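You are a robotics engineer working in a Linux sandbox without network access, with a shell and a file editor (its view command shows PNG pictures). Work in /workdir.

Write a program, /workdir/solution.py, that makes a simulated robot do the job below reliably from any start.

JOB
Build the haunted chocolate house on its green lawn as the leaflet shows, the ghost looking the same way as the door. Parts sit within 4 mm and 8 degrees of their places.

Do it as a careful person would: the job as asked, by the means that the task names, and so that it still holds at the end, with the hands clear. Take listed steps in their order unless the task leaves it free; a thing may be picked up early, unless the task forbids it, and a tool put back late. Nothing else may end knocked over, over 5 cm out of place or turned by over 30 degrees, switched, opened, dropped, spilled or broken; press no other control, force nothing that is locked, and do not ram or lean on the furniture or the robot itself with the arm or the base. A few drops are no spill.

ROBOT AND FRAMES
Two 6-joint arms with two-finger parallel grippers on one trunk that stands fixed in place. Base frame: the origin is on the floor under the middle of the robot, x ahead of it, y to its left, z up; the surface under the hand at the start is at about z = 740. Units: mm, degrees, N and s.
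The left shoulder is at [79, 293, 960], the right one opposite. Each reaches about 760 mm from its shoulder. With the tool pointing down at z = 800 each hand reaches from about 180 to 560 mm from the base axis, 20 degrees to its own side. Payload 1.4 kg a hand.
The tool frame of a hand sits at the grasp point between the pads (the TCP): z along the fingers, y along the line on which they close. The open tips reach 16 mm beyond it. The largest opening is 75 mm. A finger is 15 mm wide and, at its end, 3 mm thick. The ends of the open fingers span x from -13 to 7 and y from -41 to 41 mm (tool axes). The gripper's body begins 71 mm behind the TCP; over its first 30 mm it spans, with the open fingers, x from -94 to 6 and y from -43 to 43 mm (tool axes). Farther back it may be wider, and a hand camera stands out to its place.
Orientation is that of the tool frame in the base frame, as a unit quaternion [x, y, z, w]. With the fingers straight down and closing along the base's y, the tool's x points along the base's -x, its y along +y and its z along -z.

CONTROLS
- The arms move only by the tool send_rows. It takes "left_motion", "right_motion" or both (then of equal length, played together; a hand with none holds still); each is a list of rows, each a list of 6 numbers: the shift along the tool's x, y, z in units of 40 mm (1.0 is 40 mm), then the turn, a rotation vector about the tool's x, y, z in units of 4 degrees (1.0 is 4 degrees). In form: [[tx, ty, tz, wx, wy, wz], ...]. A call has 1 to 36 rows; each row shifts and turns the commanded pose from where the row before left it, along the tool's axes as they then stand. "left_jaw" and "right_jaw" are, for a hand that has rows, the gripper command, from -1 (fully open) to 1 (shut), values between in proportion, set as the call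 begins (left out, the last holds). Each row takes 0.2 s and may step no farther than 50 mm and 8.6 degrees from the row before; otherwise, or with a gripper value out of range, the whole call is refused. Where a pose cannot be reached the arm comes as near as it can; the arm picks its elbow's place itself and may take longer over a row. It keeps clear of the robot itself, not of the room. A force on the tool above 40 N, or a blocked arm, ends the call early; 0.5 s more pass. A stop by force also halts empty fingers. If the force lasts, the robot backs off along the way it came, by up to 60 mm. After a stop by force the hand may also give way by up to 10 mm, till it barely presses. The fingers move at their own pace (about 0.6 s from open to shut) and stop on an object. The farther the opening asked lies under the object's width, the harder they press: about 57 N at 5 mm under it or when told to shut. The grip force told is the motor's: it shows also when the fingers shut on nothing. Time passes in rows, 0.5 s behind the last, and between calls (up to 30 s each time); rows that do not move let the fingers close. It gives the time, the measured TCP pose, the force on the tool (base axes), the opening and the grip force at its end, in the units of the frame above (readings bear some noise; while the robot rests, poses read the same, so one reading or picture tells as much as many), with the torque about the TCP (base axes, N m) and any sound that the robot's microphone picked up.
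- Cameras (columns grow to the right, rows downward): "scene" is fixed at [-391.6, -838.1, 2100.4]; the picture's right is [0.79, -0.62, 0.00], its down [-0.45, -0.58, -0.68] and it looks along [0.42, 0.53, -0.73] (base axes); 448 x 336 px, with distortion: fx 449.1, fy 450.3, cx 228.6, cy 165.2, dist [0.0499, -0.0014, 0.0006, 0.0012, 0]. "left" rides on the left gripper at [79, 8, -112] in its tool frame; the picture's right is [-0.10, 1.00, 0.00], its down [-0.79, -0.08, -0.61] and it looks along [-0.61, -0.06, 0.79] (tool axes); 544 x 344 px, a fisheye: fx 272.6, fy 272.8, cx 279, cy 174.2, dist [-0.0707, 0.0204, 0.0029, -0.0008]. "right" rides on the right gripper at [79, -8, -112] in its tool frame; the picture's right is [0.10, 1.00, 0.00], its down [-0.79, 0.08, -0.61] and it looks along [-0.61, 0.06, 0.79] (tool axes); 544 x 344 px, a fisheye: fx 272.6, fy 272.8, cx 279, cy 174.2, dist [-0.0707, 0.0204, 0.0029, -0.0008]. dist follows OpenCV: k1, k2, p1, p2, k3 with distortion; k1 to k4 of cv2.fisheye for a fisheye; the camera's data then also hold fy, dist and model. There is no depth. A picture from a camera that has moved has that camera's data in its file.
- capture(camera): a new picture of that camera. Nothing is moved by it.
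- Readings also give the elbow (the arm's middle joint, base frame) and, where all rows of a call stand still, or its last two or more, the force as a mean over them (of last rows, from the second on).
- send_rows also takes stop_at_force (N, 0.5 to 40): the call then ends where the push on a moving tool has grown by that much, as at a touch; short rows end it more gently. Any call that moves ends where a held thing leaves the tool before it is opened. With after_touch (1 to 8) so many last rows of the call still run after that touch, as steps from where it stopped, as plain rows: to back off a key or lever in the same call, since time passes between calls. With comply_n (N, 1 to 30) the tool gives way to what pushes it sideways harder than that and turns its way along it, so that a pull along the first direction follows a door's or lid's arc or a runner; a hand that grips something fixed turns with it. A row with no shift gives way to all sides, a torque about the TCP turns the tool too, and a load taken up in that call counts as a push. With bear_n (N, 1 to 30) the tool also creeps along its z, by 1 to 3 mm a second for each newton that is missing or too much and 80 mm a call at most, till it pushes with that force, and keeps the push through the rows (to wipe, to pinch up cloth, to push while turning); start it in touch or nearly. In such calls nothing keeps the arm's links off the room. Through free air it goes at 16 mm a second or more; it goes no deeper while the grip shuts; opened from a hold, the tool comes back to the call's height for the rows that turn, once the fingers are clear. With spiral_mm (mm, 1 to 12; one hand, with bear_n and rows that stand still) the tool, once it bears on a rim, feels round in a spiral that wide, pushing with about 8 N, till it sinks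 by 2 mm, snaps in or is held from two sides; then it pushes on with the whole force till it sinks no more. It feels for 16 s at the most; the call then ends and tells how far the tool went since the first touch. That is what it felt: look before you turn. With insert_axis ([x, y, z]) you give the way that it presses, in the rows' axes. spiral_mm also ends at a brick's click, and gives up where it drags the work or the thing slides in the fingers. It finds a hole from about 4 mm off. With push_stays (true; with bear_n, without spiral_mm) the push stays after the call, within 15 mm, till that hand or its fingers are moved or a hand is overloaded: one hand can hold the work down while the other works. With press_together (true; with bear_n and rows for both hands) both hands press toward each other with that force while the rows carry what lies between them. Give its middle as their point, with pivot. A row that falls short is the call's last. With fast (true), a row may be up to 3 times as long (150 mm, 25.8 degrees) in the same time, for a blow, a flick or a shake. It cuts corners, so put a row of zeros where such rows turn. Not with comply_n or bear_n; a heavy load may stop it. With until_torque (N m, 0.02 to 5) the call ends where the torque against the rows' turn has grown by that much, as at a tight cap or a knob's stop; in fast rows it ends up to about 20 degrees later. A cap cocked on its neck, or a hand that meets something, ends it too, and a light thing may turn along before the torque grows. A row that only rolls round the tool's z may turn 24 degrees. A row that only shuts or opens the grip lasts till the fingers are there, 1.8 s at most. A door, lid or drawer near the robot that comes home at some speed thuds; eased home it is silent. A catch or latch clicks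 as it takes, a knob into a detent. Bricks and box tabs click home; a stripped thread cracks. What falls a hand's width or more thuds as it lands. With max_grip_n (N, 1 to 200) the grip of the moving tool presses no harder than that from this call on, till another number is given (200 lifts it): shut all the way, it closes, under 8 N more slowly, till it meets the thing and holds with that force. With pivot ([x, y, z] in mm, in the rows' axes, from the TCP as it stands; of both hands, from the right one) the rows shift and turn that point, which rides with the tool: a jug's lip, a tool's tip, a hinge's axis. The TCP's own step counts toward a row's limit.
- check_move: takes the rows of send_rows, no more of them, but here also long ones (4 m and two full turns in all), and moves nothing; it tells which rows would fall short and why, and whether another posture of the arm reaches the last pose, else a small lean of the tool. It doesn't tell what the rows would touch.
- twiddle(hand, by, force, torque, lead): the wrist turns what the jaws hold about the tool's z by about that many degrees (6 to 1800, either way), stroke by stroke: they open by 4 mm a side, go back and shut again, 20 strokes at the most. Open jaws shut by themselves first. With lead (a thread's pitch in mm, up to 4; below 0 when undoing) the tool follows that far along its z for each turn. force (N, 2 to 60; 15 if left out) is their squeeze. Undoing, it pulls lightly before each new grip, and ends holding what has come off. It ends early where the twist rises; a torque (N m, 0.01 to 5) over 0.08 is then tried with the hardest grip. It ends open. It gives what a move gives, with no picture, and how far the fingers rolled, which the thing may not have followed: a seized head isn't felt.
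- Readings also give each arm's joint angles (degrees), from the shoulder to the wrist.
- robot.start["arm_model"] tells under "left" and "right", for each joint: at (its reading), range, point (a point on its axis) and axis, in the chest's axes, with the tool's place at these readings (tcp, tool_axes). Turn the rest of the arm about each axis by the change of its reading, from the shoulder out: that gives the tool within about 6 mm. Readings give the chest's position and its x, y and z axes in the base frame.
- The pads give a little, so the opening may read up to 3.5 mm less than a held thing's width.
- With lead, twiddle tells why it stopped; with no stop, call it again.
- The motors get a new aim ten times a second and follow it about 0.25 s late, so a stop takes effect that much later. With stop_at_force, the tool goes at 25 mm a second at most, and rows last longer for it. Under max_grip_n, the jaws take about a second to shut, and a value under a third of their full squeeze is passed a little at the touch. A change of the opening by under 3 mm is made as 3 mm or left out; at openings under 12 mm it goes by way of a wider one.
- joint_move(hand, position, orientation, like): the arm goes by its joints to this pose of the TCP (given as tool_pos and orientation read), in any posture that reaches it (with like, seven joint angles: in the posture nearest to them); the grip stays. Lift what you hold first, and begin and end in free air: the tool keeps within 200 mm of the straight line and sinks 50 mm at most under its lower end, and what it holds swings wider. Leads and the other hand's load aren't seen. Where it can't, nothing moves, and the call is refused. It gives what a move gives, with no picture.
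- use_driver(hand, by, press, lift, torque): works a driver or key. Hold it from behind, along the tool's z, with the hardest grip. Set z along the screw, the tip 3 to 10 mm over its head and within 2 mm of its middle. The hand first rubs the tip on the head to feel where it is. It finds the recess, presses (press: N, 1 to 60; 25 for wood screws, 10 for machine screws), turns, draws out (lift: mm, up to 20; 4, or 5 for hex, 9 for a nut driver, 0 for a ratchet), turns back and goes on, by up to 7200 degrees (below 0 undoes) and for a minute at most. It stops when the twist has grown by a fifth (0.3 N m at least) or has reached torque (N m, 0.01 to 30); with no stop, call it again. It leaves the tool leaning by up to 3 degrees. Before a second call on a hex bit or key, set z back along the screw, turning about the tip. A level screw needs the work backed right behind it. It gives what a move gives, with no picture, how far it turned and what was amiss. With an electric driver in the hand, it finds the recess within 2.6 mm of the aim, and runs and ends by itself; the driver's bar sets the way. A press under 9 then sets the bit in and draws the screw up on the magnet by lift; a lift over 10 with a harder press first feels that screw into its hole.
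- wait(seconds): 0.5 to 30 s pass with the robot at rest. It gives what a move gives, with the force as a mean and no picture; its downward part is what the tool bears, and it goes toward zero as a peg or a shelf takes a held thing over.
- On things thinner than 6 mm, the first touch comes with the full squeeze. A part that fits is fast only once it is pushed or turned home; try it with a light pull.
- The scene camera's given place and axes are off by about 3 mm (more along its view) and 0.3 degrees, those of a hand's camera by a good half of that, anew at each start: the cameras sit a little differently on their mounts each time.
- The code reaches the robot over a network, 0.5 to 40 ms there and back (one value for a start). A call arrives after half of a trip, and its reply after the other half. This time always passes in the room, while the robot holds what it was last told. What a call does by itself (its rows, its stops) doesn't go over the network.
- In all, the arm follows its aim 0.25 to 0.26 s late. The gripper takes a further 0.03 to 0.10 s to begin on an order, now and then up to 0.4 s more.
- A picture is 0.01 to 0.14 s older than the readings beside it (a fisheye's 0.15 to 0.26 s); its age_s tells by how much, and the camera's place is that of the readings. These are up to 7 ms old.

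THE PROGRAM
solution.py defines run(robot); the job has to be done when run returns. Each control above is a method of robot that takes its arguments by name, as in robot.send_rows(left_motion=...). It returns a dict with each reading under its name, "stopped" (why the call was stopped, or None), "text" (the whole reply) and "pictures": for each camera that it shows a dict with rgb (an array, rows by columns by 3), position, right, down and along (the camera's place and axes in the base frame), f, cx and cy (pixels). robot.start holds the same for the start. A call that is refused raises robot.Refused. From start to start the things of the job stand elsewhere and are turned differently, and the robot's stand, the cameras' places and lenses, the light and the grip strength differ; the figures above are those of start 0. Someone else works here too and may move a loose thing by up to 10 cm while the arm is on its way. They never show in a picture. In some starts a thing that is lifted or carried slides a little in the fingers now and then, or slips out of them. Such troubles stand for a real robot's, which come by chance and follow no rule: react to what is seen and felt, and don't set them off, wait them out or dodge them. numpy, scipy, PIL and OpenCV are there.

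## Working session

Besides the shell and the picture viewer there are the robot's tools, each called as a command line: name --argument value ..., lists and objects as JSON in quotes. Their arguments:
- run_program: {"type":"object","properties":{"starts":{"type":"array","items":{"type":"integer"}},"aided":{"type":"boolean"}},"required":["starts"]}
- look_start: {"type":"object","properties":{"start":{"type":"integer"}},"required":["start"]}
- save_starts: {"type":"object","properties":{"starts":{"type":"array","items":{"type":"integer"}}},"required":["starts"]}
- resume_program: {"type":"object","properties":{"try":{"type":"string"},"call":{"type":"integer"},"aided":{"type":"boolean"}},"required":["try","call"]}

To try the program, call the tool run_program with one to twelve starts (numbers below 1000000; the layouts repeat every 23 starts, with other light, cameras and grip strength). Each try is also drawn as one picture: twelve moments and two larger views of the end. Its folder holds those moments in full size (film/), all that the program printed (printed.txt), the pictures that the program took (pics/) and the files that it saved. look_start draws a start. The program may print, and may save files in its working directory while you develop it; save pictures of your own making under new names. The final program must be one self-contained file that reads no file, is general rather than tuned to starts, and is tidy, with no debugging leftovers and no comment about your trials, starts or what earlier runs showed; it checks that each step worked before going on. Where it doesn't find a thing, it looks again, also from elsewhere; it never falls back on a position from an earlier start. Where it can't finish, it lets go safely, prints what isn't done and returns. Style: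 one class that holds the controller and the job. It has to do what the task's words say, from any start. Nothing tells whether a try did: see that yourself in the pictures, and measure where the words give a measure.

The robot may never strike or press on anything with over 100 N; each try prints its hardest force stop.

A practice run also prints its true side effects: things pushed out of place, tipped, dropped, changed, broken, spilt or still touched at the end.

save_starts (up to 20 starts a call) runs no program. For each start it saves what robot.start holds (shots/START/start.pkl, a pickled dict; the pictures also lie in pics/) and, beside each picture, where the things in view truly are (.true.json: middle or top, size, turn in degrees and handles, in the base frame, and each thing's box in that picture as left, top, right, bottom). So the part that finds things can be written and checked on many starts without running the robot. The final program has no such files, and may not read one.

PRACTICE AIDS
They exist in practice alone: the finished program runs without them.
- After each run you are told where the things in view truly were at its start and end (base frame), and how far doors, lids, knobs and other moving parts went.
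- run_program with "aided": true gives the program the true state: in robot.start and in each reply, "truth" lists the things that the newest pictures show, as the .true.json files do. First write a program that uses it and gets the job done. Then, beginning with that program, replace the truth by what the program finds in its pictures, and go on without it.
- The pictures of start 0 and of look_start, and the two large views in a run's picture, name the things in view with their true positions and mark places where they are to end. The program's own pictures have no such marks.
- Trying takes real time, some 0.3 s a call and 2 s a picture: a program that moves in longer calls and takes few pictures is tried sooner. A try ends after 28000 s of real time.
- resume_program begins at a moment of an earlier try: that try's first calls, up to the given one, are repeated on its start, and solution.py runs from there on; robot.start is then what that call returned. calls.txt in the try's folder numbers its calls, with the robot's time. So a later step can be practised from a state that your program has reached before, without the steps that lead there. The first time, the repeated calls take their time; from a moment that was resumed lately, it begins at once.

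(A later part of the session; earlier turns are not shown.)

```bash
cd /workdir
python3 - <<'E'
import pickle,cv2,numpy as np
from cam import *
from montage import mont
ims=[]
for s in (0,5,22,20):
    p=pickle.load(open(f'shots/{s}/start.pkl','rb'))['pictures']['scene']
    im=cv2.resize((255*(p['rgb'][:,:,::-1]/255.)**.6).astype(np.uint8),None,fx=2,fy=2)
    for z,c in ((893,(0,0,255)),):
      for x in (-150,-100,-50,0,50,100,150):
        for y in range(-500,501,100):
            u=proj(p,np.array([x,y,z],float)); cv2.circle(im,tuple(int(v) for v in (u+.5)*2),3 if x==0 or y==0 else 2,(0,255,255) if x==100 else c,-1)
    ims.append(im)
cv2.imwrite('v/m.png',mont(ims,2,.85))
E
```

```text
(no output)
```

View /workdir/v/m.png

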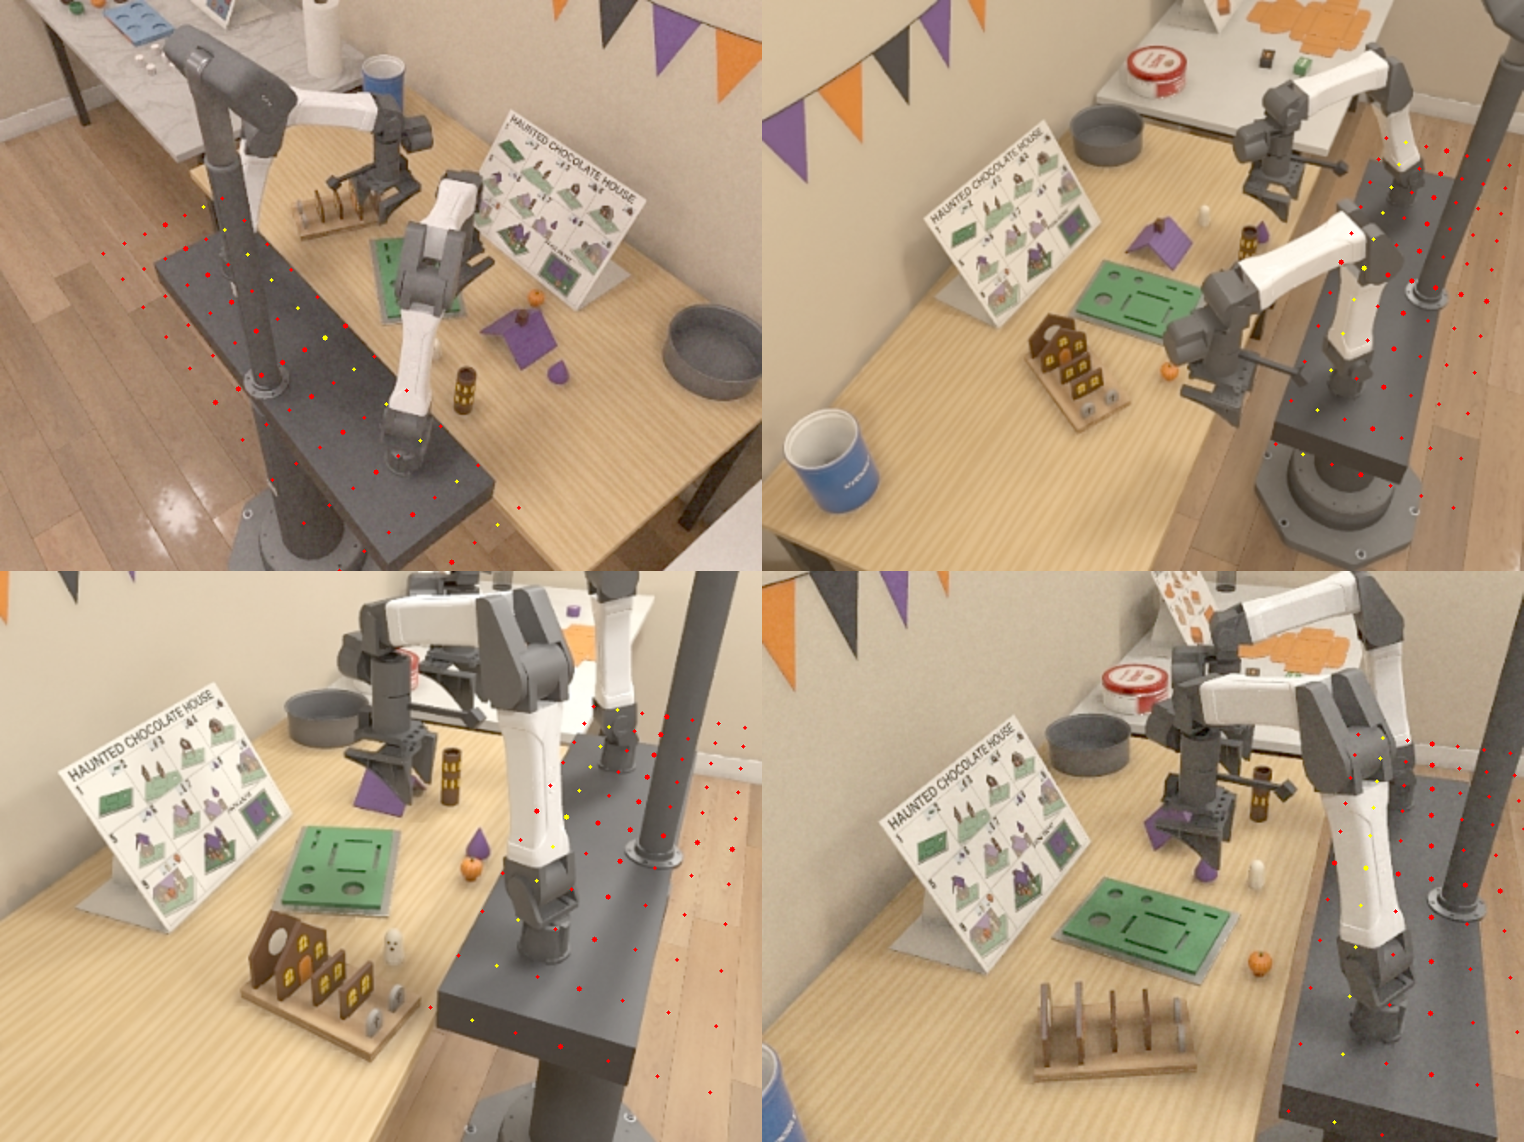

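```bash
cd /workdir && ls && cat kin.py && cat cam.py && cat base.py
```

```text
base.py
cam.py
cw19.pkl
e1.py
e2.py
e3.py
e4.py
e5.py
fake.py
kin.py
lawnfit.pkl
log.pkl
mk.sh
montage.py
pics
reach.py
runs
shots
solution.py
start0
t1.py
t2.py
t3.py
t4.py
t5.py
t6.py
t7.py
truth.py
v
import numpy as np
from scipy.spatial.transform import Rotation as Rot
SIDE={'left':1.0,'right':-1.0}
def rx(a): c,s=np.cos(np.radians(a)),np.sin(np.radians(a)); return np.array([[1,0,0],[0,c,-s],[0,s,c]])
def ry(a): c,s=np.cos(np.radians(a)),np.sin(np.radians(a)); return np.array([[c,0,s],[0,1,0],[-s,0,c]])
def rz(a): c,s=np.cos(np.radians(a)),np.sin(np.radians(a)); return np.array([[c,-s,0],[s,c,0],[0,0,1]])
def pose(R=np.eye(3),p=(0,0,0)):
    T=np.eye(4);T[:3,:3]=R;T[:3,3]=p;return T
def inv(T):
    return pose(T[:3,:3].T,-T[:3,:3].T@T[:3,3])
DOWN=np.diag([-1.,1,-1])
LO=np.array([-148,-88,2,-88,2,-118.]);HI=np.array([173,118,175,88,178,118.])
def fk(hand,q,links=False):
    s=SIDE[hand]
    R=rz(-s*q[0]);p=np.array([60,300*s,960.])+R@[20,0,0];P=[p]
    R=R@ry(q[1]);p=p+R@[0,0,264];P.append(p)
    R=R@ry(q[2]-90);p=p+R@[245,0,60];P.append(p)
    R=R@ry(q[3]-90);p=p+R@[0,0,-74];P.append(p)
    R=R@rx(s*(q[4]-90))@rz(s*q[5])
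    p=p+R@[-44,0,-166.3]
    T=pose(R@DOWN,p)
    return (T,P) if links else T
def ik(hand,T):
    s=SIDE[hand]
    R=T[:3,:3]@DOWN
    w=T[:3,3]-R@[-44,0,-166.3]-[60,300*s,960.]
    az=np.degrees(np.arctan2(w[1],w[0]))
    M=rz(-az)@R
    side=np.degrees(np.arcsin(np.clip(-M[1,2],-1,1)))
    pitch=np.degrees(np.arctan2(M[0,2],M[2,2]))
    roll=np.degrees(np.arctan2(M[1,0],M[1,1]))
    r=np.hypot(w[0],w[1])-20+74*np.sin(np.radians(pitch)); z=w[2]+74*np.cos(np.radians(pitch))
    d=np.hypot(r,z);a,b=264.,np.hypot(245,60)
    if d>=a+b or d<20: return None
    q2=np.degrees(np.arctan2(r,z)-np.arccos((a*a+d*d-b*b)/(2*a*d)))
    bend=np.degrees(np.arccos((d*d-a*a-b*b)/(2*a*b)))
    q3=bend+np.degrees(np.arctan2(60,245))
    return np.array([-s*az,q2,q3,pitch-q2-(q3-90)+90,90+s*side,s*roll])
if __name__=='__main__':
    import pickle
    for st in (0,1,5):
        d=pickle.load(open(f'shots/{st}/start.pkl','rb'))
        for h in SIDE:
            q=np.delete(d[h+'_joint angles'],2)
            T=pose(Rot.from_quat(d[h+'_orientation']).as_matrix(),d[h+'_tool_pos'])
            print(q,np.round(ik(h,T),1),np.round(fk(h,q)[:3,3]-T[:3,3],1))
    q=np.array([20,30,70,40,60,50.])
    for h in SIDE: print(ik(h,fk(h,q)))
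import numpy as np,cv2
from kin import *
def campose(p): return pose(np.array([p['right'],p['down'],p['along']]).T,p['position'])
def proj(p,X,C=None):
    C=campose(p) if C is None else C
    Y=(X-C[:3,3])@C[:3,:3]
    k=p['dist']
    if p['model']=='fisheye':
        r=np.hypot(Y[...,0],Y[...,1])+1e-9;th=np.arctan2(r,Y[...,2]);t2=th*th
        d=th*(1+t2*(k[0]+t2*(k[1]+t2*(k[2]+t2*k[3]))))/r
        x,y=Y[...,0]*d,Y[...,1]*d
    else:
        a,b=Y[...,0]/Y[...,2],Y[...,1]/Y[...,2];r2=a*a+b*b;d=1+r2*(k[0]+r2*(k[1]+r2*k[4]))
        x=a*d+2*k[2]*a*b+k[3]*(r2+2*a*a);y=b*d+k[2]*(r2+2*b*b)+2*k[3]*a*b
    return np.stack([x*p['f']+p['cx'],y*p['fy']+p['cy']],-1)
def rectify(p,O,U,V,w,h,res,C=None):
    u,v=np.meshgrid(np.arange(int(w/res))*res,np.arange(int(h/res))*res)
    X=np.array(O)+u[...,None]*np.array(U)+v[...,None]*np.array(V)
    m=proj(p,X,C).astype(np.float32)
    return cv2.remap(p['rgb'][:,:,::-1].copy(),m[...,0],m[...,1],cv2.INTER_CUBIC)
def unproj(p,uv,C=None):
    C=campose(p) if C is None else C
    uv=np.asarray(uv,float);x=(uv[...,0]-p['cx'])/p['f'];y=(uv[...,1]-p['cy'])/p['fy']
    k=p['dist'];rd=np.hypot(x,y)+1e-9;th=rd.copy()
    for i in range(8):
        t2=th*th
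        th=rd/(1+t2*(k[0]+t2*(k[1]+t2*(k[2]+t2*k[3])))) if p['model']=='fisheye' else rd/(1+t2*(k[0]+t2*k[1]))
    if p['model']!='fisheye': th=np.arctan(th)
    return np.stack([x/rd*np.sin(th),y/rd*np.sin(th),np.cos(th)],-1)@C[:3,:3].T
def onplane(p,uv,z,C):
    d=unproj(p,uv,C); return C[:3,3]+d*((z-C[2,3])/d[...,2])[...,None]
def twist(x): return pose(Rot.from_rotvec(np.radians(x[3:6])).as_matrix(),x[:3])
def untwist(T): return np.r_[T[:3,3],np.degrees(Rot.from_matrix(T[:3,:3]).as_rotvec())]
import pickle
class Base:
    def __init__(s,robot):
        s.r=robot; s.last=robot.start; s.log=[]
        s.cmd={h:s.meas(h) for h in SIDE}
    def meas(s,h,d=None):
        d=d or s.last
        return pose(Rot.from_quat(d[h+'_orientation']).as_matrix(),d[h+'_tool_pos'])
    def rows(s,A,B,step=35,ang=7):
        rv=Rot.from_matrix(A[:3,:3].T@B[:3,:3]).as_rotvec()
        n=max(1,int(np.ceil(max(np.linalg.norm(B[:3,3]-A[:3,3])/step,np.degrees(np.linalg.norm(rv))/ang))))
        out=[];prev=A
        for i in range(1,n+1):
            T=pose(A[:3,:3]@Rot.from_rotvec(rv*i/n).as_matrix(),A[:3,3]+(B[:3,3]-A[:3,3])*i/n)
            D=inv(prev)@T; prev=T
            out.append([float(x) for x in list(D[:3,3]/40)+list(np.degrees(Rot.from_matrix(D[:3,:3]).as_rotvec())/4)])
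        return out
    def go(s,h,T,step=35,**kw):
        q=ik(h,T)
        print('goal q',None if q is None else np.round(q))
        rows=s.rows(s.cmd[h],T,step)
        for i in range(0,len(rows),36):
            s.last=s.r.send_rows(**{h+'_motion':rows[i:i+36]},**kw)
        s.cmd[h]=T
        M=s.meas(h)
        print(h,'t',s.last['t'],'goal',np.round(T[:3,3],1),'err',np.round(M[:3,3]-T[:3,3],1),np.round(np.degrees(Rot.from_matrix(M[:3,:3]@T[:3,:3].T).as_rotvec()),1),'F',s.last[h+'_contact_force'],s.last['stopped'],list(s.last.get('pictures',{})))
    def cap(s,c):
        s.last2=s.r.capture(camera=c); s.log.append(s.last2); return s.last2
    def save(s):
        pickle.dump(s.log,open('log.pkl','wb'))
    def goj(s,h,T,**kw):
        qa,qb=ik(h,s.cmd[h]),ik(h,T)
        n=1
        while True:
            Ts=[fk(h,qa+(qb-qa)*i/n) for i in range(n+1)]
            D=[inv(a)@b for a,b in zip(Ts,Ts[1:])]
            rows=[[float(x) for x in list(d[:3,3]/40)+list(np.degrees(Rot.from_matrix(d[:3,:3]).as_rotvec())/4)] for d in D]
            a=np.array(rows)
            if np.linalg.norm(a[:,:3],axis=1).max()<0.9 and np.linalg.norm(a[:,3:],axis=1).max()<2: break
            n+=1
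        rows+=[[0.]*6]
        for i in range(0,len(rows),36):
            s.last=s.r.send_rows(**{h+'_motion':rows[i:i+36]},**kw)
        s.cmd[h]=T
        M=s.meas(h)
        print(h,'t',s.last['t'],'q',np.round(qb),'dq',np.round(np.delete(s.last[h+'_joint angles'],2)-qb,1),'err',np.round(M[:3,3]-T[:3,3],1),'F',s.last[h+'_contact_force'],s.last['stopped'])
        if np.linalg.norm(M[:3,3]-T[:3,3])>15: print(s.last['text'][:300]); s.cmd[h]=M
    def shot(s,c):
        r=s.r.capture(camera=c)
        s.log.append(dict(cam=c,pic=r['pictures'][c],read={k:v for k,v in s.last.items() if k not in('pictures',)},cmd=dict(s.cmd),truth=r.get('truth')))
def ok(h,T,m=4):
    q=ik(h,T)
    return q is not None and (q>LO+m).all() and (q<HI-m).all() and q[2]>25
CAMT={'left':pose(np.array([[-0.097,0.9953,-0.001],[-0.787,-0.0775,-0.612],[-0.609,-0.0586,0.791]]).T,[78.5,8,-112.7]),'right':pose(np.array([[0.097,0.9953,0],[-0.787,0.0775,-0.612],[-0.609,0.0586,0.791]]).T,[78.5,-8,-112.7])}
def view(h,target,rng,dist=(170,300),zmin=890,tilt=45):
    for i in range(20000):
        R=rz(rng.uniform(-180,180))@ry(rng.uniform(-tilt,30))@rx(rng.uniform(-20,20))@DOWN
        d=np.array([rng.uniform(-0.15,0.15),rng.uniform(-0.35,-0.15),1]);d*=rng.uniform(*dist)/np.linalg.norm(d)
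        p=np.array(target)-R@(CAMT[h]@[*d,1])[:3]
        T=pose(R,p)
        if p[2]>zmin and (T@CAMT[h])[2,3]>zmin+30 and ok(h,T) and p[0]<600 and p[0]>200 and (T@CAMT[h])[0,3]<600: return T
```

```bash
cd /workdir && cat truth.py && python truth.py && cat fake.py && cat t3.py
```

```text
import json,glob,pickle
def truth(s):
    out=[]
    for c in ('scene','left','right'):
        for t in json.load(open(f'shots/{s}/pics/000_{c}.true.json'))['things']:
            if not any(o['name']==t['name'] and o['centre']==t['centre'] for o in out): out.append(t)
    return out
if __name__=='__main__':
  names=set()
  for s in range(23):
    T=truth(s)
    d=pickle.load(open(f'shots/{s}/start.pkl','rb'))
    l=f'{s:2d} '
    for n in ('chocolate lawn','slotted block','purple roof','round tower','purple spire','chocolate ghost','chocolate pumpkin'):
        t=[t for t in T if t['name']==n]
        l+= n.split()[1][:4]+(' %4d %4d %4d | '%(*t[0]['centre'][:2],t[0]['yaw']) if t else ' -- | ')
    print(l, T[0]['foot_top_z'], d['left_tool_pos'],d['right_tool_pos'])
    for t in T: names.add((t['name'],tuple(t['size']),tuple(t['foot_top_z'])))
  for n in sorted(names): print(n)
 0 lawn  433  119 -121 | bloc  411  413 -111 | roof  495 -170  -90 | towe  276 -230  180 | spir  487 -298  147 | ghos  315  -90  -75 | pump  599 -119  -41 |  [740.0, 756.0] [349.4, 185.0, 958.2] [323.6, -84.6, 958.5]
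 1 lawn  509   31  -24 | bloc  560  291  -95 | roof  641 -258  -81 | towe  438 -219   85 | spir  476 -368   88 | ghos  618 -398 -123 | pump  373 -308 -140 |  [740.0, 756.0] [269.0, 448.9, 1013.1] [249.5, -470.8, 1013.7]
 2 lawn  461  221   -1 | bloc  444  469  -62 | roof  448 -196  -85 | towe  544    9  -52 | spir  284 -206   41 | ghos  323  -12   73 | pump  256  294  -29 |  [740.0, 756.0] [367.5, 276.3, 958.5] [274.1, -12.3, 958.3]
 3 lawn  436  110 -103 | bloc  471  386  -97 | roof  646  -33  -87 | towe  351 -203  -11 | spir  638  110  101 | ghos  450 -334   75 | pump  543 -275 -124 |  [740.0, 756.0] [234.4, 496.0, 988.0] [262.5, -75.4, 982.3]
 4 lawn  413  122   87 | bloc  408  395  -78 | roof  446 -252  -98 | towe  374 -127   63 | spir  259   11   29 | ghos  211  226   -9 | pump  287  -85  117 |  [740.0, 756.0] [305.2, 134.2, 998.6] [259.6, -84.5, 993.8]
 5 lawn  551  160    1 | bloc -- | roof  581  -30   -5 | towe  361  -51 -122 | spir  358 -157 -109 | ghos  511 -162   69 | pump  409  333 -140 |  [740.0, 756.0] [212.3, 511.8, 992.9] [272.6, -17.6, 989.7]
 6 lawn  504  167 -112 | bloc  458  460 -116 | roof  612 -106  -10 | towe  383 -208 -131 | spir  297   -2  -16 | ghos  412  -41  -87 | pump  299 -108  160 |  [740.0, 756.0] [224.0, 505.0, 990.8] [271.8, -28.0, 958.8]
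 7 lawn  524  207  176 | bloc  473  420  -95 | roof  619  -49 -109 | towe  480 -112 -126 | spir  566 -317 -154 | ghos  432   12 -113 | pump  423 -295   93 |  [740.0, 756.0] [364.3, 282.4, 958.3] [266.7, -64.8, 990.8]
 8 lawn  497  182  -26 | bloc  479  469  -74 | roof  489  -72   81 | towe  624  -36 -171 | spir  351  -70  177 | ghos  346 -230  119 | pump  506 -198   51 |  [740.0, 756.0] [212.7, 514.3, 997.4] [270.1, -39.1, 958.7]
 9 lawn  418   98  -93 | bloc  440  348  -83 | roof  472 -254   14 | towe  342 -177  -23 | spir  453  -91  166 | ghos  267  -49  135 | pump  535  -89  116 |  [740.0, 756.0] [299.4, 149.0, 1014.3] [356.0, -171.5, 957.6]
10 lawn  404   48 -163 | bloc  346  340  -64 | roof  525 -323   49 | towe  302 -203   64 | spir  252 -362 -151 | ghos  398 -160  141 | pump  342 -373  132 |  [740.0, 756.0] [318.6, 98.6, 958.4] [352.1, -179.7, 958.3]
11 lawn  541  132  103 | bloc  566  409 -105 | roof  607 -231 -100 | towe  500 -407   11 | spir  472 -150  139 | ghos  407 -258 -157 | pump  398  -74 -116 |  [740.0, 756.0] [258.6, 464.1, 958.1] [261.9, -459.8, 957.0]
12 lawn  432  210   96 | bloc  451  513 -107 | roof  561  -23  178 | towe  548 -180  138 | spir  383 -167   11 | ghos  351    6   77 | pump  408  -80  128 |  [740.0, 756.0] [309.5, 245.5, 958.3] [273.5, -16.1, 958.3]
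13 lawn  563  252 -177 | bloc  546  477 -104 | roof  621  -31  103 | towe  555 -276  146 | spir  410  -57 -160 | ghos  458 -184 -177 | pump  391   46  -87 |  [740.0, 756.0] [367.3, 239.4, 958.6] [271.1, -34.9, 992.3]
14 lawn  497  115   99 | bloc  487  390  -87 | roof  518 -165  -89 | towe  513 -376  130 | spir  373  -95  169 | ghos  339   -2  170 | pump  400 -180 -100 |  [740.0, 756.0] [256.3, 463.2, 1018.1] [303.3, -140.5, 958.5]
15 lawn  428  184  176 | bloc  398  431  -98 | roof  499 -105 -172 | towe  329   20  155 | spir  653 -178 -122 | ghos  377 -102 -114 | pump  266  -78   44 |  [740.0, 756.0] [195.9, 522.0, 957.6] [303.2, -386.4, 955.8]
16 lawn  485   50 -175 | bloc  556  347 -120 | roof  620 -168   81 | towe  440 -162 -172 | spir  415 -317   14 | ghos  681   23 -167 | pump  525 -291   90 |  [740.0, 756.0] [313.5, 538.1, 958.2] [323.1, -83.3, 958.6]
17 lawn  563  106  175 | bloc  489  310  -86 | roof  728 -306 -101 | towe  476 -163 -144 | spir  352    8  167 | ghos  393 -191  -54 | pump  407  -64  -73 |  [740.0, 756.0] [258.2, 461.0, 1010.0] [356.2, -171.5, 958.4]
18 lawn  418  149  173 | bloc  483  391  -63 | roof  557 -290  166 | towe  406 -285 -116 | spir  570 -135  142 | ghos  294  -27   69 | pump  296 -102   30 |  [740.0, 756.0] [313.8, 113.8, 990.6] [321.5, -92.3, 958.3]
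19 lawn  455   56  -84 | bloc  445  288  -89 | roof  494 -213  163 | towe  311 -317  119 | spir  276  -82  -31 | ghos  383 -358   94 | pump  292   45  -41 |  [740.0, 756.0] [310.4, 122.4, 991.7] [296.9, -152.5, 990.7]
20 lawn  449   64   -8 | bloc  418  332  -69 | roof  475 -253 -152 | towe  327 -362 -107 | spir  385 -111 -153 | ghos  288 -115   87 | pump  238  121  -60 |  [740.0, 756.0] [320.5, 96.2, 958.4] [344.3, -192.8, 958.4]
21 lawn  544  170   -3 | bloc  512  403  -85 | roof  618 -101  -34 | towe  397 -365  -87 | spir  479 -142  112 | ghos  527   23 -113 | pump  700 -259  -53 |  [740.0, 756.0] [370.3, 223.5, 958.6] [273.8, -440.9, 1000.9]
22 lawn  476   77  108 | bloc  339  393 -100 | roof  500 -211  -92 | towe  377 -242  120 | spir  258  -60  -24 | ghos  290  274 -167 | pump  247   14 -115 |  [740.0, 756.0] [299.5, 149.7, 987.0] [302.2, -140.4, 1015.9]
('chocolate ghost', (34.0, 34.0, 58.0), (740.0, 798.0))
('chocolate lawn', (280.0, 200.0, 16.0), (740.0, 756.0))
('chocolate pumpkin', (40.0, 40.0, 46.0), (740.0, 786.0))
('door gable', (110.0, 11.0, 118.0), (748.0, 866.0))
('leaflet', (420.0, 193.0, 265.0), (740.0, 1005.0))
('moon gable', (110.0, 8.0, 118.0), (748.0, 866.0))
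('purple roof', (136.0, 112.0, 92.0), (740.0, 832.0))
('purple spire', (46.0, 46.0, 65.0), (740.0, 805.0))
('round tower', (40.0, 40.0, 118.0), (740.0, 858.0))
('side wall', (72.0, 8.0, 64.0), (748.0, 812.0))
('slotted block', (130.0, 230.0, 18.0), (740.0, 758.0))
('tombstone', (30.0, 8.0, 44.0), (748.0, 792.0))
import pickle,numpy as np,sys
from kin import *
from truth import truth
class Fake:
    def __init__(s,st):
        s.start=pickle.load(open(f'shots/{st}/start.pkl','rb'));s.start['truth']=truth(st);s.d=dict(s.start)
        s.T={h:pose(Rot.from_quat(s.d[h+'_orientation']).as_matrix(),s.d[h+'_tool_pos']) for h in SIDE}
    def send_rows(s,**k):
        for h in SIDE:
            for r in k.get(h+'_motion',[]):
                r=np.array(r,float);s.T[h]=s.T[h]@pose(Rot.from_rotvec(np.radians(r[3:]*4)).as_matrix(),r[:3]*40)
                q=ik(h,s.T[h])
                if q is None or (q<LO).any() or (q>HI).any(): print('BAD',h,q,s.T[h][:3,3])
            s.d[h+'_tool_pos']=s.T[h][:3,3];s.d[h+'_orientation']=Rot.from_matrix(s.T[h][:3,:3]).as_quat()
        return dict(s.d)
    def capture(s,camera): return s.start
    def wait(s,seconds): return dict(s.d)
if __name__=='__main__':
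    import solution; solution.run(Fake(int(sys.argv[1])))
import pickle,numpy as np
from cam import *
from scipy.optimize import least_squares
np.set_printoptions(precision=2,suppress=True,linewidth=200)
L=pickle.load(open('runs/006_start19/log.pkl','rb'));G,Cs=pickle.load(open('lawnfit.pkl','rb'))
del Cs[7]
def readT(l,h): return pose(Rot.from_quat(l['read'][h+'_orientation']).as_matrix(),l['read'][h+'_tool_pos'])
def feats(h,q):
    T,P=fk(h,q,True);s=SIDE[h]
    com=(T@[-44,0,-110,1])[:3];ax=rz(-s*q[0])@[0,1,0]
    pts=[((P[0]+P[1])/2,1.2),((P[1]+P[2])/2,1.0),((P[2]+P[3])/2,.5),(com,1.0)]
    g=np.array([0,0,-9.81e-3])
    tq=[0]+[sum(np.cross(c-P[j],g*m)@ax for c,m in pts[j:]) for j in range(3)]
    a5=rz(-s*q[0])@ry(q[1]+q[2]+q[3]-180)@[s,0,0]
    tq.append(np.cross(com-P[3],g)@a5);tq.append(0)
    return np.array(tq)
D=[]
for i in Cs:
    l=L[i];h=l['cam'];Tr=readT(l,h);q=ik(h,Tr);qp=ik(h,readT(L[i-1],h)) if i else q
    D.append((i,h,q,inv(Tr)@campose(l['pic']),Cs[i],feats(h,q),np.sign(q-qp)))
def model(x,use):
    o=[]
    Tl=pose(rz(-84+x[2]),[455+x[0],56+x[1],740])
    for i,h,q,M,C,tq,sg in D:
        y=x[3:][(0 if h=='left' else 24):][:24]
        qq=q+y[:6]+y[12:18]*tq*use[0]+y[18:24]*sg*use[1]
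        e=untwist(inv(fk(h,qq)@M@twist(y[6:12]))@Tl@C);o.append(e)
    return np.array(o)
for use in ((0,0),(1,0),(1,1)):
    pri=np.r_[.4,.4,.4,np.tile(np.r_[[3]*6,[2]*3,[.2]*3,[2]*6,[1]*6],2)]
    r=least_squares(lambda x:np.r_[(model(x,use)/[.5,.5,.5,.15,.15,.15]).ravel(),x/pri],np.zeros(51))
    E=model(r.x,use);print(use,E.std(0),r.x[:3]);print(r.x[3:].reshape(8,6))
for d,e in zip(D,E): print(d[0],e,d[5])
```

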